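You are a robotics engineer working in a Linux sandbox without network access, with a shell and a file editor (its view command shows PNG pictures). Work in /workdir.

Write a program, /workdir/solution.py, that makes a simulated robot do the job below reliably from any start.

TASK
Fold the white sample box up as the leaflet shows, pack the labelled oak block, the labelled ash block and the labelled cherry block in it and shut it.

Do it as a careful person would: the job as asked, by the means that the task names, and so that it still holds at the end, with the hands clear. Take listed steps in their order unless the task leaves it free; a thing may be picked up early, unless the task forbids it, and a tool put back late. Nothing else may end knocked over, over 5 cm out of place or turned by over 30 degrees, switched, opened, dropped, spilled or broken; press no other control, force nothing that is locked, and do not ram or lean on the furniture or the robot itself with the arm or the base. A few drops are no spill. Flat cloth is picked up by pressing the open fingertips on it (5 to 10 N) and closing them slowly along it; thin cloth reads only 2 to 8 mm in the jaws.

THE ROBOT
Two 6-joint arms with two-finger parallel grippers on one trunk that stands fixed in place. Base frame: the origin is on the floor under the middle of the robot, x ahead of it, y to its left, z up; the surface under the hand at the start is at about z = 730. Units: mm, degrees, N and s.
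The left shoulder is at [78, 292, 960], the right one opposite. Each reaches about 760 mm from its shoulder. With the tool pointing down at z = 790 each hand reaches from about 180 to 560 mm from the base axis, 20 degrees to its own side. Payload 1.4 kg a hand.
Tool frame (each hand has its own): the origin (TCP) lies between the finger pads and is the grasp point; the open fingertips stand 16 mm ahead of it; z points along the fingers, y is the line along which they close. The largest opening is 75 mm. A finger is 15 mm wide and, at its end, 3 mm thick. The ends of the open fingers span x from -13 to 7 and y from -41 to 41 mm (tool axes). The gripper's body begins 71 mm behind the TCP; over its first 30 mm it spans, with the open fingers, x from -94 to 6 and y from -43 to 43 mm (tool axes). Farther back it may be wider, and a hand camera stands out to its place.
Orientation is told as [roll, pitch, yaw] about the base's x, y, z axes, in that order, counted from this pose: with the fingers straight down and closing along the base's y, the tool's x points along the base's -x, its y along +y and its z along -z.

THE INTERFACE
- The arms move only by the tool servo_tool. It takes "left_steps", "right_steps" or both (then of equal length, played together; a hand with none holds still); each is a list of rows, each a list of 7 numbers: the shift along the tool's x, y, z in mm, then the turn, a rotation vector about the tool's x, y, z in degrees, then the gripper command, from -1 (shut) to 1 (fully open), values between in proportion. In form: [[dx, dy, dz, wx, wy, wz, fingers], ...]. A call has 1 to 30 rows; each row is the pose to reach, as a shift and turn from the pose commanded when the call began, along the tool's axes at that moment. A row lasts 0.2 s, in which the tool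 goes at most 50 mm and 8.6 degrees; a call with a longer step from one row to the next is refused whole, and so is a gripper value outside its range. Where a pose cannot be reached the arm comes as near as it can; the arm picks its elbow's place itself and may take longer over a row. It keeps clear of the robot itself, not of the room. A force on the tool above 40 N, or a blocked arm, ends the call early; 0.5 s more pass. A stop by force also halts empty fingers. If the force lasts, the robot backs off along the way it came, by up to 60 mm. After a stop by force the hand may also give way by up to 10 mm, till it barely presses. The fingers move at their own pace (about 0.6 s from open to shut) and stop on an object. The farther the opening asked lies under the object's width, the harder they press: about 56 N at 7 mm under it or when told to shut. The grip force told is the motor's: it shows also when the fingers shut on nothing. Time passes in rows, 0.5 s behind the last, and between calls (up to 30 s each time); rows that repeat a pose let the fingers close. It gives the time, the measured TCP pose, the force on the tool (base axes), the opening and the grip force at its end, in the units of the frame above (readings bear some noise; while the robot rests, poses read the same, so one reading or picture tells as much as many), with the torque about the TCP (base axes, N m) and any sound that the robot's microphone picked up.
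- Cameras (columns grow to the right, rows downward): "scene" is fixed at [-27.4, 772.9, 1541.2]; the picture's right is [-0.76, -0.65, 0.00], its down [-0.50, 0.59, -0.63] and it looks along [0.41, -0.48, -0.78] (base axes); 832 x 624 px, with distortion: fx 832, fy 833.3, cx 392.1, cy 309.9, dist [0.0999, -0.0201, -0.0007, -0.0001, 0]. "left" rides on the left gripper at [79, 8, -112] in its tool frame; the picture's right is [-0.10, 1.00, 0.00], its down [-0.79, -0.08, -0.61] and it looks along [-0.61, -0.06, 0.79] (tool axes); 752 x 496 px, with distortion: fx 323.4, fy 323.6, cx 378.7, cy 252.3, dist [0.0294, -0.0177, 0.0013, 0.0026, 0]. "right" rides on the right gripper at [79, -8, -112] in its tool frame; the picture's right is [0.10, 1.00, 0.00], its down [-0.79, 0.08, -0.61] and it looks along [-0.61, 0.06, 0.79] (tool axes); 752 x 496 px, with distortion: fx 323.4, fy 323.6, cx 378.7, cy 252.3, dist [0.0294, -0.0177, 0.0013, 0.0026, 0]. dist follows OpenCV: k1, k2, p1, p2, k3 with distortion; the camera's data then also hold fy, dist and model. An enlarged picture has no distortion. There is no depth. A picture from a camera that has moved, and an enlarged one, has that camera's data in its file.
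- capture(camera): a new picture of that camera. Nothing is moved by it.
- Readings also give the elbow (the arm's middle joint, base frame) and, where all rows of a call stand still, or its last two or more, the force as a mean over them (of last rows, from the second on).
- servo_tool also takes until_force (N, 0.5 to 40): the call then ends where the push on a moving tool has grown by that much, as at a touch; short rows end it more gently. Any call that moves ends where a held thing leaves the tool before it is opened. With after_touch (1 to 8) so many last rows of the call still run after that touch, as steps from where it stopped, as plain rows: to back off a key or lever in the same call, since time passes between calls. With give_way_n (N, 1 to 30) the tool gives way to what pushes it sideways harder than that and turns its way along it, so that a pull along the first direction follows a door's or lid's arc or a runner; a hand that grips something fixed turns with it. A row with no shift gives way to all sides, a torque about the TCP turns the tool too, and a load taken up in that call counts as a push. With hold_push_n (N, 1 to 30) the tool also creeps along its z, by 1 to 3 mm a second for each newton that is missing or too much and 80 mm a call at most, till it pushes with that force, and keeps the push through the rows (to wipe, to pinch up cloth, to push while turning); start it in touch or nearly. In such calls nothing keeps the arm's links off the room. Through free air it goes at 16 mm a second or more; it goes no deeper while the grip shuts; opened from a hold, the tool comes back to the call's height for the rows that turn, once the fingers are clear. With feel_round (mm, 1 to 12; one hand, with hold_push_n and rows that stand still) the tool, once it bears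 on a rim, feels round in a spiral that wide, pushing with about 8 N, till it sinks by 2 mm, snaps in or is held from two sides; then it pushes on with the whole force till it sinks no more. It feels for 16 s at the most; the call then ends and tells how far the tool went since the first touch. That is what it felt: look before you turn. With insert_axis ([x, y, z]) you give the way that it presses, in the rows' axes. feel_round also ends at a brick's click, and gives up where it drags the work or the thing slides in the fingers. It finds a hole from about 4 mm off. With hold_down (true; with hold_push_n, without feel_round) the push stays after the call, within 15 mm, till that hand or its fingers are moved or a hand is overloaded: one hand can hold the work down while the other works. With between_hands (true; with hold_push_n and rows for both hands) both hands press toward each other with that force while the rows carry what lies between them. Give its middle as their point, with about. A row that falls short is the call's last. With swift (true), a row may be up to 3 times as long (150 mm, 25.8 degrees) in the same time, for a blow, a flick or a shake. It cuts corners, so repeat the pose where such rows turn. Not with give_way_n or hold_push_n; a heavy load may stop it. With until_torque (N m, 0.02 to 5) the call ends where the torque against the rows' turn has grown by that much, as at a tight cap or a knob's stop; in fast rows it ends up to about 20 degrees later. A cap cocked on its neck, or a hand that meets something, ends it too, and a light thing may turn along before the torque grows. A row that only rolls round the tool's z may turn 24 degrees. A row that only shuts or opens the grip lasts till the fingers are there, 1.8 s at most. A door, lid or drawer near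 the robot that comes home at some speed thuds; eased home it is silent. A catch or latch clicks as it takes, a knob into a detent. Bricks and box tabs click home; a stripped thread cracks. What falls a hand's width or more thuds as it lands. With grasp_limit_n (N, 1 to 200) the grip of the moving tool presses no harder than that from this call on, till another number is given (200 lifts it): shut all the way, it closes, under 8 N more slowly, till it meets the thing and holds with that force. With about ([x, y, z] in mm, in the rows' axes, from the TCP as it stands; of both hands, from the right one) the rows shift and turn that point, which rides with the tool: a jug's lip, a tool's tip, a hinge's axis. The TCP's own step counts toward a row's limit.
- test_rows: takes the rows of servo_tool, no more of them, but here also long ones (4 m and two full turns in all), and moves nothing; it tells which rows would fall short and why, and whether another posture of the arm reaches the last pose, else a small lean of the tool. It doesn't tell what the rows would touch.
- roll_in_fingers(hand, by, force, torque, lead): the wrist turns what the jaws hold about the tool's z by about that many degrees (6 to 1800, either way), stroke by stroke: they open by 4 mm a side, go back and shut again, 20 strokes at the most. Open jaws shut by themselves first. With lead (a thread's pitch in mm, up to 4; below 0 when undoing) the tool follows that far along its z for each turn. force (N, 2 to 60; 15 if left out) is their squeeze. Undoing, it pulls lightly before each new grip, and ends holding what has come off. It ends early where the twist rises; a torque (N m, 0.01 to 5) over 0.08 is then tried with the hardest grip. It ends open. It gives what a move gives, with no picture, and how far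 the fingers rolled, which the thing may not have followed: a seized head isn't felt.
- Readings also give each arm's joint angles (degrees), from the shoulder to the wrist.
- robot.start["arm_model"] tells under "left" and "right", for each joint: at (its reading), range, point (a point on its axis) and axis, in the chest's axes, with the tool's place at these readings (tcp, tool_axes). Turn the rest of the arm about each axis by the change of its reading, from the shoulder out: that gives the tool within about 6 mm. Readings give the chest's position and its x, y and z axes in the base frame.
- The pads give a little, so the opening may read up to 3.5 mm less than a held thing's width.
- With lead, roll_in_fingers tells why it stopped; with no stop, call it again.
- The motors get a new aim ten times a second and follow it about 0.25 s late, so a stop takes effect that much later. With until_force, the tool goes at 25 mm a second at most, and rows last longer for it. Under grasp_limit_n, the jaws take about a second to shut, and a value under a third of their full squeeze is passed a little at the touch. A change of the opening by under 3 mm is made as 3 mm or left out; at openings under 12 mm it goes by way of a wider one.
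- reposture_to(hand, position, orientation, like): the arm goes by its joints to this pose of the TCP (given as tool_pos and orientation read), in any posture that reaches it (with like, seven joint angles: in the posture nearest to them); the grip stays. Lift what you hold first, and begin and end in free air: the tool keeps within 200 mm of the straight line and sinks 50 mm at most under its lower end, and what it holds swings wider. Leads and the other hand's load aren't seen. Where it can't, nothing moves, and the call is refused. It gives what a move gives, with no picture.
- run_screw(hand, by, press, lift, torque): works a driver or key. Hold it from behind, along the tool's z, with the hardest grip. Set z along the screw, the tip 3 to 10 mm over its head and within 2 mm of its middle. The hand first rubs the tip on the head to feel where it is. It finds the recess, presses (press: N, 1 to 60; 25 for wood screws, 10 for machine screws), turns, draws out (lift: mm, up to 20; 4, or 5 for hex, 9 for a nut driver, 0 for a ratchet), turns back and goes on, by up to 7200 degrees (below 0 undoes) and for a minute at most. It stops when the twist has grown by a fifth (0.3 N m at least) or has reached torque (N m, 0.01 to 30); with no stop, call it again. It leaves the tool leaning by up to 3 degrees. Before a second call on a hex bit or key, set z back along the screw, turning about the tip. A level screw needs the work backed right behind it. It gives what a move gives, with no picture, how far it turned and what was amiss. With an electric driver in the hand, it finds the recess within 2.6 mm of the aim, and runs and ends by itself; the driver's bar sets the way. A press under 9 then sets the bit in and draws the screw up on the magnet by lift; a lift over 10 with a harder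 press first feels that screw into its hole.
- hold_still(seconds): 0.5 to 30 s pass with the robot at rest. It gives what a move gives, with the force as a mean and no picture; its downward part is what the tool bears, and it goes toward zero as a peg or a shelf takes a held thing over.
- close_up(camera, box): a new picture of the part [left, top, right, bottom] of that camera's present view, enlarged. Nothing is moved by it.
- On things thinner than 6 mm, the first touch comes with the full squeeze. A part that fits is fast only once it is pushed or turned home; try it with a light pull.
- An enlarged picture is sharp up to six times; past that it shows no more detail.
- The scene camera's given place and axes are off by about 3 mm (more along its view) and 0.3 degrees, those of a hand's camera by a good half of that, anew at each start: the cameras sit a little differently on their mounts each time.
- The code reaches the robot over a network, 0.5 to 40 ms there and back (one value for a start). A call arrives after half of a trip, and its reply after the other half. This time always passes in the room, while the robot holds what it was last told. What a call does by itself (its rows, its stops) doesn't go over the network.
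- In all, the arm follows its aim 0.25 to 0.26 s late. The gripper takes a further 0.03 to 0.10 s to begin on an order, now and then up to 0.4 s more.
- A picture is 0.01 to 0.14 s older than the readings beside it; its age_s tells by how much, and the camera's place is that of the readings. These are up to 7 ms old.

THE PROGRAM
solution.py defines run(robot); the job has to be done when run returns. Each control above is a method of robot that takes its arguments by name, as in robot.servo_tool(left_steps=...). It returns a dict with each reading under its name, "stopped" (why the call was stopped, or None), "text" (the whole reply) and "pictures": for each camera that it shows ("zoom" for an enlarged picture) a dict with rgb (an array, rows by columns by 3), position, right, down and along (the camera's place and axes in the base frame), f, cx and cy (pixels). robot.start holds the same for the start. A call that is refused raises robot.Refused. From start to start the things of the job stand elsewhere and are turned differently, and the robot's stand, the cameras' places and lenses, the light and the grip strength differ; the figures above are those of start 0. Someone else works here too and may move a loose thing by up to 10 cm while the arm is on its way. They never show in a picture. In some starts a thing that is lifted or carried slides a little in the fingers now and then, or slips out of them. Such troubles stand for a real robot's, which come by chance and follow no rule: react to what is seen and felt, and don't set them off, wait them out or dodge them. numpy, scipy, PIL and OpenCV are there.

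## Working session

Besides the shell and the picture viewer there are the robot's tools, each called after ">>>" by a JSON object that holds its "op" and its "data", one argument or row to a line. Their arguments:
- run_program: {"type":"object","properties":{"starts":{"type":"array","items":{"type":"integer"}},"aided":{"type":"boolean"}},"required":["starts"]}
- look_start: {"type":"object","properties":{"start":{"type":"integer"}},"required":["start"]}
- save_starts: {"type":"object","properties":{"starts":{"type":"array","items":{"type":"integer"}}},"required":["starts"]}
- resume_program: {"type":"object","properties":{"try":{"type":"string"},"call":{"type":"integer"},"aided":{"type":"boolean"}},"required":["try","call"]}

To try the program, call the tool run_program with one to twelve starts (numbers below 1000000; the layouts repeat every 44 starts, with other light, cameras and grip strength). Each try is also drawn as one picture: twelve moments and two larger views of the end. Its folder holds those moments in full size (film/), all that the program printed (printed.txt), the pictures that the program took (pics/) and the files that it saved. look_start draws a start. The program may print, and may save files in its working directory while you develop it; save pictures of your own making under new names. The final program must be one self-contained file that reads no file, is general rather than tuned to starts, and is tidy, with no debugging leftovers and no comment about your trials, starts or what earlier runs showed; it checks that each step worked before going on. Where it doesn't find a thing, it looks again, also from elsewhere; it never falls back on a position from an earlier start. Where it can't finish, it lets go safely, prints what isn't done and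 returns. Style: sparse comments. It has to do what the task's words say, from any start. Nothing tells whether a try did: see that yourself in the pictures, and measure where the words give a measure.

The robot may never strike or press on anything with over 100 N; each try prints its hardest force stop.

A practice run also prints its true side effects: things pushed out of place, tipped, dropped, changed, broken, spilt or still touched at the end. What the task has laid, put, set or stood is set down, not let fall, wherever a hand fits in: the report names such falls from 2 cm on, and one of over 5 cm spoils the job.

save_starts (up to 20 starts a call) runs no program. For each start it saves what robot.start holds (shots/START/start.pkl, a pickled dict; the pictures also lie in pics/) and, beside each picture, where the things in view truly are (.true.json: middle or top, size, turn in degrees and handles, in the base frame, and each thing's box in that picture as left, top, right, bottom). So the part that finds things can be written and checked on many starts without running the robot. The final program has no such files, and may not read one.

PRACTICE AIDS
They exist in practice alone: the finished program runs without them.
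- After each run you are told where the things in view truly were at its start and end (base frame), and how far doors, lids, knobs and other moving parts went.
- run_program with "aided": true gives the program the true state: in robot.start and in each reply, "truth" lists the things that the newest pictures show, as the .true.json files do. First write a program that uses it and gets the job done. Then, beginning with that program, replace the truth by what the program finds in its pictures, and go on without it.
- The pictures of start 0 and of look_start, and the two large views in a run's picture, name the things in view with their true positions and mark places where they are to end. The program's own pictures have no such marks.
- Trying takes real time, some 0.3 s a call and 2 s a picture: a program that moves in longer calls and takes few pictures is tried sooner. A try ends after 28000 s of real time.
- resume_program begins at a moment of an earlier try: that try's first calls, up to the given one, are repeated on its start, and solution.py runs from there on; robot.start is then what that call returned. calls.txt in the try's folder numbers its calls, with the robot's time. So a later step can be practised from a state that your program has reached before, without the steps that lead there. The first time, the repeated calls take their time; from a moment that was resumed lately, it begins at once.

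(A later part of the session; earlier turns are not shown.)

```bash
cd /workdir; cat src/cell.py src/find.py src/dbg.py src/model.py
```

```text
# ---------------------------------------------------------------- looking

class Cell:
    """The robot, and what is known of the things before it."""

    def __init__(self, robot):
        self.robot, self.reply, self.heard = robot, robot.start, ''
        self.box, self.angles, self.locked = flat_pose(400, 170, 0), dict.fromkeys(CREASES, 0.0), set()
        self.mount_errors = {name: np.zeros(6) for name in MOUNT}
        self.obstacles, self.table_edge = {}, 0.0
        self.chosen, self.failures = None, Counter()
        self.arms = {hand: Arm(self, hand) for hand in ('left', 'right')}

    def other(self, arm):
        return self.arms['left' if arm.hand == 'right' else 'right']

    def card(self, names=PANELS, above=8.0):
        return apply(self.box, card_points(self.angles, names, above))

    def order(self, control, **arguments):
        self.reply = getattr(self.robot, control)(**arguments)
        self.heard += self.reply.get('heard') or ''
        return self.reply

    def wait(self, seconds=0.5):
        self.order('hold_still', seconds=seconds)

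    def look(self, name):
        return View(self, name, self.robot.capture(camera=name)['pictures'][name])

    def zoom(self):
        scene = self.robot.start['pictures']['scene']
        local = apply(inv(camera_pose(scene)), self.card(above=-9)[:-1])
        pixels = local[:, :2] / local[:, 2:] * scene['f'] + (scene['cx'], scene['cy'])
        part = np.clip([pixels.min(0) - 45, pixels.max(0) + 45], 0, scene['rgb'].shape[1::-1]).astype(int)
        return View(self, 'scene', self.robot.close_up(camera='scene', box=part.ravel().tolist())['pictures']['zoom'])


def in_sight(cameras, points):
    """For each place of a hand's camera, the share of the points that the gripper leaves in its picture."""
    local = (points - cameras[:, None, :3, 3]) @ cameras[:, :3, :3]
    x, y = np.moveaxis(local[..., :2] / np.maximum(local[..., 2:], 1), -1, 0)
    return ((np.abs(x) < 1.08) & (y > -0.73) & (y < 0.9 * np.maximum(0, np.abs(x) - 0.35) - 0.2)).mean(1)


def lookouts(arm, middle, distances, slants, count=4000):
    """Places of the arm's camera that have the middle in the upper half of the picture."""
    low, high = (-180, slants[0], -180, -28, distances[0]), (180, slants[1], 180, -20, distances[1])
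    draws = np.random.default_rng(len(arm.cell.failures)).uniform(low, high, (count, 5))
    rays = Rotation.from_euler('ZYZ', draws[:, :3] + (0, 180, 0), degrees=True)
    cameras = np.tile(np.eye(4), (count, 1, 1))
    cameras[:, :3, :3] = (rays * Rotation.from_euler('X', draws[:, 3:4], degrees=True)).as_matrix()
    cameras[:, :3, 3] = middle - draws[:, 4:] * rays.apply(UP)
    return cameras


def go_look(cell, arm, points, earlier=(), distances=(270, 400), slants=(15, 50), focus=None):
    """Takes the arm's camera to where it sees these points, in a posture unlike those of earlier views."""
    focus, other, now = points if focus is None else focus, cell.other(arm), arm.goal() @ arm.mount
    middle = (points.min(0) + points.max(0) + 2 * focus.mean(0)) / 4
    cameras = np.r_[[now], lookouts(arm, middle, distances, slants)]
    q, slack = arm.kin.inverse(cameras @ inv(arm.mount))
    rays = cameras[:, :3, 3] - middle
    distance = np.linalg.norm(rays, axis=1)
    merit = 20 * in_sight(cameras, points) + 20 * in_sight(cameras, focus) - np.abs(q - arm.q).max(1) / 25 - distance / 50
    merit += np.minimum(rays[:, 1] * (1 if arm.hand == 'left' else -1), 60) / 25
    merit[0] += 3 if distances[0] < distance[0] < distances[1] + 30 and rays[0, 2] > distance[0] * cos(slants[1] + 3) else -99
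    if len(earlier):
        merit += np.minimum(cdist(q, np.array(earlier)).min(1), 80) / 4
    best = np.argsort(-merit)
    best = best[slack[best] > 6][:300]
    poses = cameras[best] @ inv(arm.mount)
    centres = balls(arm, poses, 75.0)
    margin = np.min([room(cell, arm, poses, 75.0) + 10, apart(centres, cell.card()), centres[:, TIPS, 2].min(1) - TABLE - 55,
                     between(centres, bulk(other)) - 10], 0)
    for i in best[margin > 25][:4]:
        with suppress(Trouble):
            return travel(cell, arm, cameras[i] @ inv(arm.mount)) if i else None


def check(cell, *worked):
    """Looks at the box with all cameras, and again from elsewhere while they leave doubt."""
    box, angles, views = cell.box, dict(cell.angles), []
    shown = {name for crease in worked for name in family(crease)}
    for again in range(4):
        points = cell.card(above=-9)[:-1:6]
        for arm in cell.arms.values():
            go_look(cell, arm, points, [view.q for view in views if view.arm is arm], focus=cell.card(shown or PANELS, -9)[:-1:3])
        cell.wait()
        views = views[-3:] + [cell.look('left'), cell.look('right'), cell.zoom() if again < 2 else cell.look('scene')]
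        doubts = track(cell, views, worked)
        found, share = support(cell, views)
        report(cell, views, worked, doubts)  #D
        if found < 60 or share < 0.6:
            cell.box, cell.angles = box, dict(angles)
        elif again or share > 0.7 and all(doubts[name] < 3 or name == 'inner' for name in worked):
            return
    raise Trouble('the box is not to be seen')


def glance(cell, arm):
    """Just before a hand touches the box: whether it is still there, and just where as seen from this hand."""
    cell.wait()
    last, views = cell.box, [cell.look(arm.hand), cell.look('scene')]
    locate(cell, views)
    if np.any(np.greater(gap(last, cell.box), (7, 2.5))):
        raise Trouble('the box has moved')
    cell.box = last
    refine(cell, views[:1], (3, 2, 1.5), {name: 2.0 for name in CREASES if cell.angles[name] > 3}, shift=2.0)
    glanced(cell, views, last)  #D


def calibrate(cell):
    """Finds the flat blank, and learns from views of it how the arms' readings and the cameras' places are off."""
    views = [cell.look('scene')]
    cell.box = search(views, lambda eye: box_edges(flat_pose(400, 170, 0), cell.angles, eye), flat_pose(400, 170, 0), 220, 60, 12)[0]
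    refine(cell, views, (12, 8, 5, 3, 2), {}, True)
    sights, points = [cell.look(hand) for hand in cell.arms], cell.card(above=-9)[:-1:6]
    for view in sights:
        register(cell, views, view)
    sights = [views[0], *sights]
    frame, score = find_leaflet(sights)
    cell.obstacles['leaflet'] = leaflet_block(T(p=(-25, 0, 0)) @ frame, 240) if score > 20 else leaflet_block(flat_pose(530, 0, 0), 900)
    postures = {arm: [arm.q] for arm in cell.arms.values()}
    for _ in range(7):
        for arm, earlier in postures.items():
            go_look(cell, arm, points, earlier, (200, 330), (10, 55))
            earlier.append(arm.q)
        cell.wait()
        for hand in cell.arms:
            register(cell, views, cell.look(hand))
    for view in sights:
        view.locate()
    frame, score = find_leaflet(sights)
    if score > 20:
        cell.obstacles['leaflet'] = leaflet_block(frame)
    calibrated(cell, views, frame, score)  #D
    enough = all(sum(view.arm is arm for view in views) >= 4 for arm in postures)
    return sights + views[-6:] if enough and support(cell, [cell.look('scene')])[1] > 0.72 else None


def scout(cell, arm, spot, earlier=(), radius=130):
    """The blocks that this hand's camera sees from above the spot."""
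    ring = np.arange(0, 360, 20)
    go_look(cell, arm, spot + radius * np.c_[cos(ring), sin(ring), 0 * ring], earlier, (280, 420), (0, 28 + 6 * len(earlier)))
    cell.wait()
    return blocks_in(cell, cell.look(arm.hand), spot, radius + 110)


def blocks_in(cell, view, spot, span):
    board, *corners = cell.obstacles['board']
    blocks = []
    for block in find_blocks(view, spot, span, TABLE + BOARD[2] + BLOCK[2]):
        ray = apply(block.pose, (LABEL_PLACE, 0, BLOCK[2] / 2)) - view.eye
        drop = 0 if outside(apply(inv(board), block.pose[:3, 3]), *corners) < 0 else BOARD[2] - CARD / 2
        blocks.append(block._replace(pose=T(p=-drop * ray / ray[2]) @ block.pose))
    spotted(cell, view, blocks)  #D
    return blocks


def find_board(cell, views):
    """The board lies under the row of blocks."""
    arm, earlier = cell.arms['right'], []
    blocks = max((blocks_in(cell, view, vec(450, -180, TABLE), 320) for view in views), key=len)
    for place in [(450, -200), (300, -280), (600, -200), (450, -380), (450, -50), (450, -200)]:
        spot = np.mean([block.pose[:3, 3] for block in blocks], 0) if blocks else vec(*place, TABLE + 30)
        blocks = scout(cell, arm, spot, earlier)
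        earlier.append(arm.q)
        if len(blocks) >= 3:
            break
    if not blocks:
        raise Trouble('the blocks are not to be seen')
    middle = np.median([block.pose[:3, 3] for block in blocks], 0)
    yaw = np.median([wrap(yaw_of(inv(blocks[0].pose) @ block.pose), 180) for block in blocks]) + yaw_of(blocks[0].pose)
    return flat_pose(*middle[:2], yaw), -BOARD / 2 * (1, 1, 2), vec(*BOARD[:2] / 2, BOARD[2] + BLOCK[2])


def survey(cell):
    # Till the board is found, it may lie anywhere.
    cell.obstacles['board'] = flat_pose(0, 0, 0), vec(-2000, -2000, -99), vec(2000, 2000, 35)
    for _ in range(3):
        views = calibrate(cell)
        if views:
            break
        for arm in cell.arms.values():
            arm.offset[:] = 0
            park(cell, arm)
        cell.wait()
    else:
        raise Trouble('the blank is not to be seen')
    cell.obstacles['board'] = find_board(cell, views[:3])
    cell.table_edge = find_table_edge(cell, views)
    note('board', cell.obstacles['board'][0][:2, 3], round(yaw_of(cell.obstacles['board'][0])), 'edge', cell.table_edge)  #D
    check(cell)

# ---------------------------------------------------------------- the things round the box

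SHEET = T(rv((0, 30, 0)) @ np.array([(0, 0, -1), (-1, 0, 0), (0, 1, 0)]), 3 * UP)
SHEET_OUTLINE = mirrored([(209, 0), (209, 300)])


def find_leaflet(views):
    edges = gathered(edges_of(SHEET_OUTLINE, spacing=16))
    frame, score = flat_pose(680, 180, 0), 0.0
    for span, turn, step in (((200, 300), 40, 16), (20, 6, 5)):
        M = frame @ SHEET
        frame, score = search(views, lambda eye: (apply(M, edges.points), edges.along @ M[:3, :3].T), frame, span, turn, step)
    return frame, score


def leaflet_block(frame, width=215):
    return frame @ T(rv((0, 30, 0))), vec(-2, -width, -120), vec(200, width, 310)


def top_view(view, points):
    """The picture's colours at these points, and whether they are in sight."""
    pixels, depth = view.project(points)
    colours = cv2.remap(view.rgb, pixels.astype(np.float32), None, cv2.INTER_LINEAR).astype(np.float32)
    return colours, view.spots(points, UP)[3] > 0


def find_table_edge(cell, views):
    """How far from the robot the table begins: there wood falls off to something darker."""
    xs = np.arange(180.0, cell.box[0, 3] - 50, 3)
    points = np.stack(np.meshgrid(xs, np.arange(-350.0, 550, 6), [TABLE]), -1)[:, :, 0]
    board, *corners = cell.obstacles['board']
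    bare, votes = outside(apply(inv(board), points), *corners) > 25, 0
    for view in views:
        colours, seen = top_view(view, points)
        red, blue, seen = colours[..., 0] + 8, colours[..., 2] + 8, seen & bare
        votes += (seen[:, 4:] & seen[:, :-4] & (red[:, 4:] > 1.35 * red[:, :-4]) & (red[:, 4:] > 1.25 * blue[:, 4:])).sum(0)
    return xs[votes.argmax() + 2] if votes.max() > 40 else xs[0]


Block = namedtuple('Block', 'name pose misfit')
BLOCKS = {'oak': 0.21, 'ash': 0.09, 'cherry': 0.38}  # how much redder than its label each wood is
BLOCK, LABEL, LABEL_PLACE, BOARD = vec(110, 42, 18), vec(50, 18), 20.0, vec(140, 250, 12)


def colour_at(view, frame, xs, ys):
    colours, seen = top_view(view, apply(frame, np.stack(np.meshgrid(xs, ys, [0.0]), -1)[:, :, 0]))
    return np.log(colours[seen] + 8) if seen.any() else np.full((1, 3), np.nan)


def block_under(view, label, misfit):
    """The block that bears this label, if it is one; the label lies nearer to one end."""
    def median(frame, xs, ys):
        return np.median(colour_at(view, frame, xs, ys), 0)
    paper, rim = colour_at(view, label, np.arange(-22, 23.0), np.arange(-6, 7.0)), np.arange(-20, 21.0, 2)
    white, wood = np.percentile(paper, 85, axis=0), [median(label, rim, (y, y + 2)) for y in (-16, 14)]
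    tint = np.nanmean(wood + [white * np.nan], 0) - white if not np.isnan(wood).all() else NONE
    if not (tint[0] - tint[2] > 0.14 and white[1] - np.percentile(paper[:, 1], 8) > 0.35) or np.abs(wood[0] - wood[1]).max() > 0.3:
        return None
    options = []
    for frame in (label, label @ flat_pose(0, 0, 180, 0)):
        along = [np.linalg.norm(median(frame, (x - 1, x, x + 1), rim * 0.7) - white - tint) for x in (-69, -55, -42, 41, 55, 69)]
        options.append((np.nan_to_num(np.minimum(along, 0.5), nan=0.2) @ (1, 1, 1, -1, -1, -1), frame))
    frame = min(options, key=lambda option: option[0])[1]
    name = min(BLOCKS, key=lambda name: abs(BLOCKS[name] - tint[0] + tint[1]))
    return Block(name, frame @ T(p=(-LABEL_PLACE, 0, -BLOCK[2] / 2)), misfit)


def find_blocks(view, middle, span, height):
    """The labelled blocks whose tops are at about this height, round the middle."""
    steps = np.arange(-span, span, 0.7)
    colours, seen = top_view(view, np.stack(np.meshgrid(middle[0] + steps, middle[1] + steps, [height]), -1)[:, :, 0])
    logs = np.log(cv2.GaussianBlur(colours, (0, 0), 1.5) + 25)
    tint, found = np.where(seen, logs[..., 2] - logs[..., 0], -9), []
    for level in np.arange(-0.7, 0.25, 0.03):
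        for contour in cv2.findContours((tint > level).astype(np.uint8), cv2.RETR_LIST, cv2.CHAIN_APPROX_SIMPLE)[0]:
            centre, size, yaw = cv2.minAreaRect(contour)
            misfit = np.abs(np.sort(size)[::-1] * 0.7 - LABEL).sum() + 30 * (1 - cv2.contourArea(contour) / (np.prod(size) + 1))
            if misfit < 12:
                label = flat_pose(*(middle[:2] - span + 0.7 * vec(*centre)), yaw + 90 * (size[1] > size[0]), height)
                found.append(block_under(view, label, misfit))
    return distinct(filter(None, found))


def distinct(blocks):
    kept = []
    for block in sorted(blocks, key=lambda block: block.misfit):
        labels = [apply(other.pose, (LABEL_PLACE, 0, 0)) for other in kept]
        if all(np.linalg.norm(apply(block.pose, (LABEL_PLACE, 0, 0)) - label) > 30 for label in labels):
            kept.append(block)
    return kept

# ---------------------------------------------------------------- dev harness
import pickle, os, time, traceback, resource
np.set_printoptions(suppress=True,linewidth=170,precision=1)
TN={'front wall':'front','wall top':'top','inner wall':'inner','back wall':'back','lid':'lid','lid flap':'tuck'}
for w,t in(('left','-'),('right','+')): TN.update({w+' side':'side'+t,w+' front ear':'front ear'+t,w+' back ear':'back ear'+t,w+' lid wing':'wing'+t})
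short=lambda n:n.replace('front ear','fe').replace('back ear','be')
class Spy:
    def __init__(s,robot):
        s.r=robot; s.start=robot.start; s.Refused=robot.Refused; s.log=[]; s.n=0; s.pic=0; s.ang={}; s.said={}; s.box=None; s.pic0=0; s.blocks={}; s.t=0; s.aided='truth' in robot.start; s.ck={}; s.step=0; s.watch=None
    def __getattr__(s,name):
        def call(**kw):
            r=getattr(s.r,name)(**kw); s.n+=1; s.t=r.get('time',s.t); s.pic+=bool(r.get('pictures'))
            if r.get('pictures'):
                for t in r.get('truth') or []:
                    n=t['name'].replace('white sample box ','')
                    if n in TN: s.ang[TN[n]]=t['now']
                    if n=='white sample box': s.box=t
                    if 'block' in n: s.blocks[n[9:-6]]=t
            d={k:v for k,v in r.items() if k not in('pictures','text')}; d['kind']=name+' '+kw.get('camera',''); d['n']=s.n; d['pic']=s.pic
            d['arms']={h:{k:np.copy(v) for k,v in vars(a).items() if k in('offset','bias','opening','sent','q','side','torque','force')} for h,a in s.cell.arms.items()}
            d['box']=s.cell.box.copy(); d['angles']=dict(s.cell.angles); d['mount']={k:v.copy() for k,v in s.cell.mount_errors.items()}; s.log.append(d)
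            if r.get('stopped') or r.get('heard'): note('  !!',(r.get('stopped') or '')[:75],r.get('heard') or '')
            m=re.search(r'.{0,60}(would meet|short by).{0,110}',r.get('text') or '')
            if m: note('  !!',m[0])
            return r
        return call
SPY=None; LOG=open('log.txt','w'); T0=time.time()
def note(*a): print(SPY.n if SPY else 0,*a,file=LOG,flush=True)
def changes():
    new={n:round(v) for n,v in SPY.ang.items() if abs(v-SPY.said.get(n,0))>1.6}; SPY.said.update(new); b=SPY.box
    bb=b and (*map(round,b['centre'][:2]),round(b['yaw']),b['tilt']); old=SPY.said.get(0,(0,0,0,0)); ch=bb and np.abs(np.subtract(bb,old)).max()>1
    if ch: SPY.said[0]=bb
    return ' '.join(f'{short(n)}={v}' for n,v in new.items())+(' box%s'%(bb,) if ch else '')
def peek(c,cam='scene'):
    c.zoom() if cam=='scene' else c.robot.capture(camera=cam); note('   peek p%d'%SPY.pic,changes())
def told(w,tag,pic=False):
    if pic and SPY.aided: w.cell.zoom() if pic=='scene' else w.cell.robot.capture(camera=w.arm.hand)
    note('  ',tag,'g',w.arm.read('opening'),w.arm.read('grasp_force'),*([np.round(w.tip(),1),np.round(w.tip(-1),1)] if hasattr(w,'tip') else []),('p%d '%SPY.pic+changes()) if pic and SPY.aided else '')
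def boxerr(c):
    b=SPY.box
    return np.r_[c.box[:2,3]-b['centre'][:2],yaw_of(c.box)-b['yaw']] if b else np.r_[c.box[:2,3],yaw_of(c.box)]
def report(c,views,worked,doubts):
    f,sh=support(c,views); tb=lambda n:bend_of(SPY.ang,n) if n in SPY.ang and (n!='inner' or 'top' in SPY.ang) else None
    bad=' '.join(f'{short(n)}:{bend_of(c.angles,n):.0f}/{tb(n):.0f}' for n in CREASES if n!='top' and tb(n) is not None and abs(bend_of(c.angles,n)-tb(n))>5)
    note(f'check p{SPY.pic} t{SPY.t:.0f} sup {f:.0f} {sh:.2f} err',boxerr(c),' '.join(f'{short(n)}~{bend_of(c.angles,n):.1f}+-{doubts[n]:.1f}' for n in worked),'|',changes(),'BAD '+bad if bad else '')
def glanced(c,views,last):
    D=inv(last)@c.box; note('  glance p%d'%SPY.pic,np.r_[D[:2,3],yaw_of(D)],'sup %.0f %.2f'%support(c,views[:1]))
def calibrated(c,views,frame,score):
    note('calibrated',[v.name[0] for v in views].count('l'),[v.name[0] for v in views].count('r'),'err',boxerr(c),'leaflet',frame[:2,3],round(score),'slip',np.round(np.std([v.slip for v in views if v.arm],0),2).tolist(),'min share %.2f'%min(support(c,[v])[1] for v in views))
    for h,a in c.arms.items(): note('  ',h,a.offset,c.mount_errors[h])
def spotted(c,view,blocks):
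    def e(b):
        t=min(SPY.blocks.items(),key=lambda t:np.linalg.norm(b.pose[:2,3]-t[1]['centre'][:2]),default=None)
        return (t[0],b.pose[:3,3]-t[1]['centre'],round(wrap(yaw_of(b.pose)-t[1]['yaw']))) if t else (b.pose[:3,3],round(yaw_of(b.pose)))
    note('  blocks p%d'%SPY.pic,*[x for b in blocks for x in (b.name,*e(b),'m%.0f'%b.misfit,';')])
def tell(c,ch):
    w=ch.work; note('DO',type(w).__name__,getattr(w,'name',''),w.arm.hand,[float(x) for x in w.key[2:]],'score',round(ch.score),*[x for h in ch.holds for x in ('hold',apply(h.pose,h.at)[:2],h.pose[:3,2],h.force[2].round())],'at',np.r_[c.box[:2,3],yaw_of(c.box)].round())
def checkpoint(c):
    SPY.ck[SPY.n]=pickle.dumps(dict(cell={k:v for k,v in vars(c).items() if k not in('robot','arms','failures','chosen')},arms={h:{k:v for k,v in vars(a).items() if k not in('cell','kin','brace')} for h,a in c.arms.items()},step=SPY.step,pic=SPY.pic))
    note('-- ck')
    if LIMIT and SPY.n>LIMIT: raise KeyError('limit')
def stage(c,steps):
    SPY.step=len(STEPS)-STEPS.index(steps[0]); note('==',steps[0][0],'t%.0f'%SPY.t,'cpu%.0f wall%.0f'%(time.process_time(),time.time()-T0)); checkpoint(c)
def begin(robot,steps):
    global SPY
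    SPY=Spy(robot)
    if RESUME:
        old=pickle.load(open(f'/workdir/runs/{RESUME[0]}/ck.pkl','rb')); SPY.start=old['start']; SPY.n=RESUME[1]; SPY.ck={k:v for k,v in old['ck'].items() if k<=SPY.n}; st=pickle.loads(old['ck'][SPY.n])
    c=SPY.cell=Cell(SPY)
    if RESUME:
        vars(c).update(st['cell']); steps=steps[RESUME[2] if len(RESUME)>2 else -st['step']:]
        for h,a in c.arms.items(): vars(a).update(st['arms'][h])
    if STOP: steps=steps[:len(steps)-(len(STEPS)-STOP)]
    return c,steps
def finish(c):
    peek(c); note('END t%.0f cpu%.0f wall%.0f mem%d'%(SPY.t,time.process_time(),time.time()-T0,resource.getrusage(0).ru_maxrss/1000))
_run=run
def run(robot):
    try: _run(robot)
    except Exception: note(traceback.format_exc()); print(traceback.format_exc()[-600:])
    finally:
        pickle.dump(SPY.log,open('log.pkl','wb')); pickle.dump(dict(start=SPY.start,ck=SPY.ck),open('ck.pkl','wb'))
RESUME=None; STOP=0; LIMIT=0

# ---------------------------------------------------------------- the blank
# Box axes: u across the box, v from its front toward the lid, w up from the table.

CARD = 3.0


def mirrored(points):
    return points + [(-u, v) for u, v in points[::-1]]


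def make_panels():
    """name: (parent, point on the crease, crease axis, outline, outline edges that are creases)"""
    panels = {
        'base': (None, None, None, mirrored([(96.5, -86.5), (96.5, 86.5)]), range(4)),
        'front': ('base', (0, -86.5), (-1, 0), mirrored([(97.5, -134.7), (97.5, -86.5)]), (1, 3)),
        'top': ('front', (0, -134.7), (-1, 0), mirrored([(93.2, -141.4), (93.2, -134.7)]), (1, 3)),
        'inner': ('top', (0, -141.4), (-1, 0),
                  mirrored([(35.0, -186.0), (37.0, -189.2), (68.2, -189.2), (70.2, -186.0), (90.3, -186.0),
                            (93.0, -141.4)]), (5,)),
        'back': ('base', (0, 86.5), (1, 0), mirrored([(96.2, 86.5), (96.2, 134.7)]), (1, 3)),
        'lid': ('back', (0, 134.7), (1, 0), mirrored([(92.2, 134.7), (92.2, 297.2)]), range(4)),
        'tuck': ('lid', (0, 297.2), (1, 0), mirrored([(86.7, 297.2), (75.3, 336.3)]), (3,)),
    }
    for tag, s in (('+', 1), ('-', -1)):
        def half(points):
            return [(s * u, v) for u, v in points]
        panels['side' + tag] = ('base', (s * 96.5, 0), (0, -s),
                                half([(96.5, -83.2), (143.5, -83.2), (143.5, 83.2), (96.5, 83.2)]), (0, 2, 3))
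        panels['front ear' + tag] = ('side' + tag, (0, -83.2), (-1, 0),
                                     half([(99.6, -83.2), (99.6, -142.2), (131.8, -142.2), (141.8, -122.0),
                                           (141.8, -83.2)]), (4,))
        panels['back ear' + tag] = ('side' + tag, (0, 83.2), (1, 0),
                                    half([(99.6, 83.2), (99.6, 138.3), (132.0, 138.3), (141.8, 118.3),
                                          (141.8, 83.2)]), (4,))
        panels['wing' + tag] = ('lid', (s * 92.2, 0), (0, -s),
                                half([(92.2, 140.7), (99.5, 142.0), (107.0, 147.3), (115.3, 156.5),
                                      (123.5, 169.3), (131.7, 185.3), (131.7, 274.5), (92.2, 290.2)]), (7,))
    return panels


PANELS = make_panels()
CREASES = [name for name in PANELS if name != 'base']
SLOTS = [[(s * 34.4, -77.2), (s * 70.8, -77.2), (s * 70.8, -81.7), (s * 34.4, -81.7)] for s in (1, -1)]


def family(name):
    return [name] + [kin for child in CREASES if PANELS[child][0] == name for kin in family(child)]


def panel_frames(angles):
    """For each panel, the motion that takes its place in the flat blank to its folded place."""
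    frames = {'base': np.eye(4)}
    for name in CREASES:
        parent, point, axis = PANELS[name][:3]
        p = np.array([*point, CARD / 2])
        R = rv(np.array([*axis, 0.0]) * angles.get(name, 0.0))
        frames[name] = frames[parent] @ T(R, p - R @ p)
    return frames


def face_samples(spacing=12.0):
    samples = {}
    for name, panel in PANELS.items():
        outline = np.array(panel[3], np.float32)
        low, high = outline.min(0), outline.max(0)
        u, v = (np.linspace(a, b, int((b - a) / spacing) + 2) for a, b in zip(low, high))
        samples[name] = np.array([(x, y, CARD / 2) for x in u for y in v
                                  if cv2.pointPolygonTest(outline, (float(x), float(y)), True) > -2])
    return samples


FACE_POINTS = face_samples()


def card_points(angles, names=PANELS, above=8.0):
    """Points of the panels that stand up from the table, in box axes."""
    frames = panel_frames(angles)
    points = np.concatenate([apply(frames[name], FACE_POINTS[name]) for name in names])
    return np.r_[points[points[:, 2] > above], [(0, 0, -500)]]
```

```bash
cd /workdir; cat src/plan.py; cat tools/mk.sh
```

```text
# ---------------------------------------------------------------- keeping clear

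# Balls in tool axes (x, y, z, radius); a finger's y counts outward from its pad.
FINGER = np.array([(1.5, 1, 10, 6), (-3, 3, -3, 9), (-3, 4, -20, 11), (-22, 4, -14, 9), (-5, 9, -42, 14),
                   (-42, 7, -36, 13), (-30, 12, -56, 15), (-66, 10, -52, 13), (-89, 14, -64, 15), (-44, 12, -74, 15),
                   (-3, 15, -57, 13)])
HOUSING = np.array([(x, y, -75, 22) for x in (-10, -44, -78) for y in (-24, 24)]
                   + [(-44, 0, z, 33) for z in (-112, -145, -175)]
                   + [(5, 0, -122, 13), (32, 0, -122, 12), (58, 0, -122, 12), (87, 0, -123, 19)])
HAND = np.r_[FINGER, FINGER * vec(1, -1, 1, 1), HOUSING][:, :3]
SPREAD = np.outer(np.repeat([0.5, -0.5, 0], [len(FINGER), len(FINGER), len(HOUSING)]), [0, 1, 0])
RADII = np.r_[FINGER[:, 3], FINGER[:, 3], HOUSING[:, 3], 34, 36, 36, 44, 42, 42, 42, 42, 46, 42, 42]
BERTH = RADII + np.r_[np.zeros(len(HAND) + 3), 0, 8, 16, 26, 36, 45, 45, 45]  # what the other arm has to keep off
TIPS = [0, 1, len(FINGER), len(FINGER) + 1]
PLATFORM = vec(-300, -440, 795), vec(175, 440, 868)


def balls(arm, poses, opening):
    """Centres of the balls that cover the arm, for each pose."""
    own = HAND + np.multiply.outer(opening, SPREAD)
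    shoulder, elbow, knuckle, wrist, across = arm.kin.shape(poses)[2]
    links = ([wrist + 74 * across, (2 * wrist + knuckle) / 3 + 66 * across, (2 * wrist + knuckle) / 3 - 10 * across]
             + [knuckle + (elbow - knuckle) * k for k in np.linspace(0, 1, 6)]
             + [elbow + (shoulder - elbow) * k for k in (0.25, 0.5)])
    return np.concatenate([own @ poses[:, :3, :3].transpose(0, 2, 1) + poses[:, None, :3, 3], np.stack(links, 1)], 1)


def outside(points, low, high):
    d = np.maximum(low - points, points - high)
    return np.linalg.norm(np.maximum(d, 0), axis=-1) + np.minimum(d.max(-1), 0)


def apart(centres, points):
    """For each set of balls, its distance from the points."""
    return (cdist(centres.reshape(-1, 3), points).min(1).reshape(len(centres), -1) - RADII).min(1)


def between(centres, others):
    """For each set of balls, its distance from all sets of the other arm."""
    distances = cdist(centres.reshape(-1, 3), others.reshape(-1, 3)) - np.tile(BERTH, len(others))
    return (distances.min(1).reshape(len(centres), -1) - BERTH).min(1)


def bulk(arm, q=None):
    """The arm's balls in that posture, or as it stands."""
    return balls(arm, arm.kin.pose((arm.q if q is None else q) + arm.offset)[None], arm.opening)


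def body_room(arm, centres):
    """How far the balls are from the robot's platform, and the hand from its own shoulder and upper arm."""
    hand, shoulder = centres[:, :len(HAND)], arm.kin.points[0] * (1, 1, 0)
    own = np.concatenate([centres[:, -2:], np.broadcast_to(shoulder + np.outer((890, 960), UP), (len(centres), 2, 3))], 1)
    near = np.linalg.norm(hand[:, :, None] - own[:, None], axis=-1) - RADII[:len(HAND), None] - (42, 42, 58, 70)
    return np.minimum((outside(centres, *PLATFORM) - RADII).min(1), near.min((1, 2)))


def room(cell, arm, poses, opening, at_block=False):
    """For each pose, how far the arm is from its limits and from the fixed things."""
    centres = balls(arm, poses, opening)
    margins = [2 * arm.kin.inverse(poses)[1], body_room(arm, centres),
               np.delete(centres[..., 2] - RADII - TABLE, TIPS, 1).min(1) * 3]
    if not at_block:
        # A finger that came down on card beyond the table's edge would tip the box off.
        margins.append(np.maximum(centres[:, TIPS, 0] - cell.table_edge - 15, 4 * (centres[:, TIPS, 2] - TABLE - 23)).min(1))
    for name, (frame, low, high) in cell.obstacles.items():
        if not (at_block and name == 'board'):
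            margins.append((outside(apply(inv(frame), centres), low, high) - RADII).min(1))
    return np.min(margins, 0)


def loaded(cell, arm, aims):
    """Room for the stacked aims and for the poses commanded to exert their forces, and how far those lead."""
    q = arm.kin.inverse(aims.pose)[0] - arm.offset
    led = arm.kin.pose(q + arm.kin.torques(q, aims.force, aims.at) / STIFFNESS)
    centres = balls(arm, led, aims.opening)
    margin = np.min([room(cell, arm, aims.pose, aims.opening), 4 * arm.kin.inverse(led)[1] + 4, body_room(arm, centres)], 0)
    return margin, centres, np.linalg.norm(led[:, :3, 3] - aims.pose[:, :3, 3], axis=1)


def backed(pose, distance):
    return pose @ T(p=-UP * distance)


def raised(pose, height):
    return T(p=UP * max(0.0, TABLE + height - apply(pose, TIP)[2])) @ pose


def way_room(cell, arm, stops, others):
    """The least room on a way that goes by the joints from stop to stop."""
    q = np.concatenate([np.linspace(a, b, int(np.abs(b - a).max() / 3) + 2)[1:] for a, b in zip(stops, stops[1:])])
    poses = arm.kin.pose(q + arm.offset)
    centres = balls(arm, poses, arm.opening)
    return min(room(cell, arm, poses, arm.opening).min(), apart(centres, cell.card()).min(),
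               centres[:, TIPS, 2].min() - TABLE - 12, between(centres, others).min() - 8)


def posture(arm, pose):
    (q,), (slack,) = arm.kin.inverse(pose[None])
    return q - arm.offset if slack > -1 else None


def route(cell, arm, start, end, others):
    """The shortest way between two postures that is clear, and by how much it has less room than its ends allow."""
    here, there = arm.kin.pose(np.array([start, end]) + arm.offset)
    ways, dice = [[start, end]], np.random.default_rng(cell.failures.total())
    for height in (90, 140, 200):
        for stops in ((raised(here, height), raised(there, height)), (backed(here, height - 50), backed(there, height - 50))):
            ways.append([start, *(q for q in (posture(arm, pose) for pose in stops) if q is not None), end])
    for i in range(120):
        way = ways[1 + i % 6]
        middle = (way[1] + way[-2] + arm.rest * i / 60) / (2 + i / 60) + dice.normal(0, 8 + i / 6, 6)
        if np.all(np.abs(middle - arm.kin.limits.mean(1)) < np.ptp(arm.kin.limits, axis=1) / 2 - 4):
            ways.append([start, way[1], middle, way[-2], end])
    enough = min(16.0, way_room(cell, arm, [end, end], others) - 2, way_room(cell, arm, [start, start], others) - 2)
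    margins = []
    for i, way in enumerate(ways):
        margins.append(way_room(cell, arm, way, others))
        if max(margins) >= enough - i / 25:
            break
    best = int(np.argmax(margins))
    return ways[best][1:], enough - margins[best] if margins[best] > min(enough - 5, 0) else np.inf


def convoy(cell, *orders):
    """Each order lists the arms that move in turn, with their postures; plays the first order that is clear."""
    options = []
    for order in orders:
        at, legs, lack = {arm: arm.q for arm in cell.arms.values()}, [], 0.0
        for arm, end in order:
            if end is None:
                raise NoWay('a pose is out of reach')
            others = bulk(cell.other(arm), at[cell.other(arm)])
            if between(bulk(arm, end), others)[0] < 0:
                lack = np.inf
            if lack < np.inf and np.abs(end - at[arm]).max() > 0.2:
                stops, short = route(cell, arm, at[arm], end, others)
                at[arm], legs, lack = end, legs + [(arm, stops)], max(lack, short)
        options.append((lack, legs))
        if lack < 5:
            break
    lack, legs = min(options, key=lambda option: option[0])
    if lack == np.inf:
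        raise NoWay('there is no clear way')
    for arm, stops in legs:
        if arm.adrift:
            arm.anchor()
        arm.swing(*stops)


def travel(cell, arm, pose):
    convoy(cell, [(arm, posture(arm, pose))])


def retreat(cell, arm, distance):
    """Draws the hand back and up, as far as the arm can and by the line that has most room."""
    here, others, options = arm.goal(), bulk(cell.other(arm)), []
    for upward in (0.5, 0.0, 1.0):
        way = unit(upward * UP - (1 - upward) * here[:3, 2]) * distance
        poses = np.array([T(p=way * share) @ here for share in np.linspace(0, 1, 9)])
        margin = np.minimum(room(cell, arm, poses, arm.opening), between(balls(arm, poses, arm.opening), others) - 4)
        count = np.argmax(np.r_[margin < min(margin[0], 2) - 1, True])
        options.append((count, poses[count - 1]))
    arm.move(Aim(max(options, key=lambda option: option[0])[1]), step=15)


def park(cell, arm):
    other = cell.other(arm)
    convoy(cell, [(arm, arm.rest)], [(other, other.rest), (arm, arm.rest)])


def bring(cell, arm, aim, *later):
    """To the aim, with the other arm sent to rest if it is in the way there or at the later aims."""
    arm.opening = aim.opening
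    other, aims = cell.other(arm), stacked([aim, *later])
    centres = np.r_[balls(arm, aims.pose, aims.opening), loaded(cell, arm, aims)[1]]
    go, yields = (arm, posture(arm, aim.pose)), (other, other.rest)
    orders = [go], [yields, go], [(arm, arm.rest), yields, go]
    convoy(cell, *orders[int(between(centres, bulk(other)).min() < 30):])


def bring_both(cell, arm, aim, others_aim):
    other = cell.other(arm)
    arm.opening, other.opening = aim.opening, others_aim.opening
    one, two = (arm, posture(arm, aim.pose)), (other, posture(other, others_aim.pose))
    rests = (other, other.rest), (arm, arm.rest)
    convoy(cell, [one, two], [two, one], [rests[0], one, two], [rests[1], two, one], [*rests, two, one], [*rests[::-1], one, two])
#!/bin/bash
# mk.sh ['python lines appended']  : dev build;   mk.sh final : final build (lines ending #D dropped, #F kept)
cd /workdir; F="src/core.py src/model.py src/plan.py src/see.py src/find.py src/cell.py src/place.py src/fold.py src/pack.py src/lid.py src/main.py"
if [ "$1" = final ]; then cat $F | grep -v '#D$' | sed 's/  #F$//' > solution.py
else (cat $F | grep -v '#F$'; cat src/dbg.py; echo "$1") > solution.py; fi
python3 -m py_compile solution.py
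```

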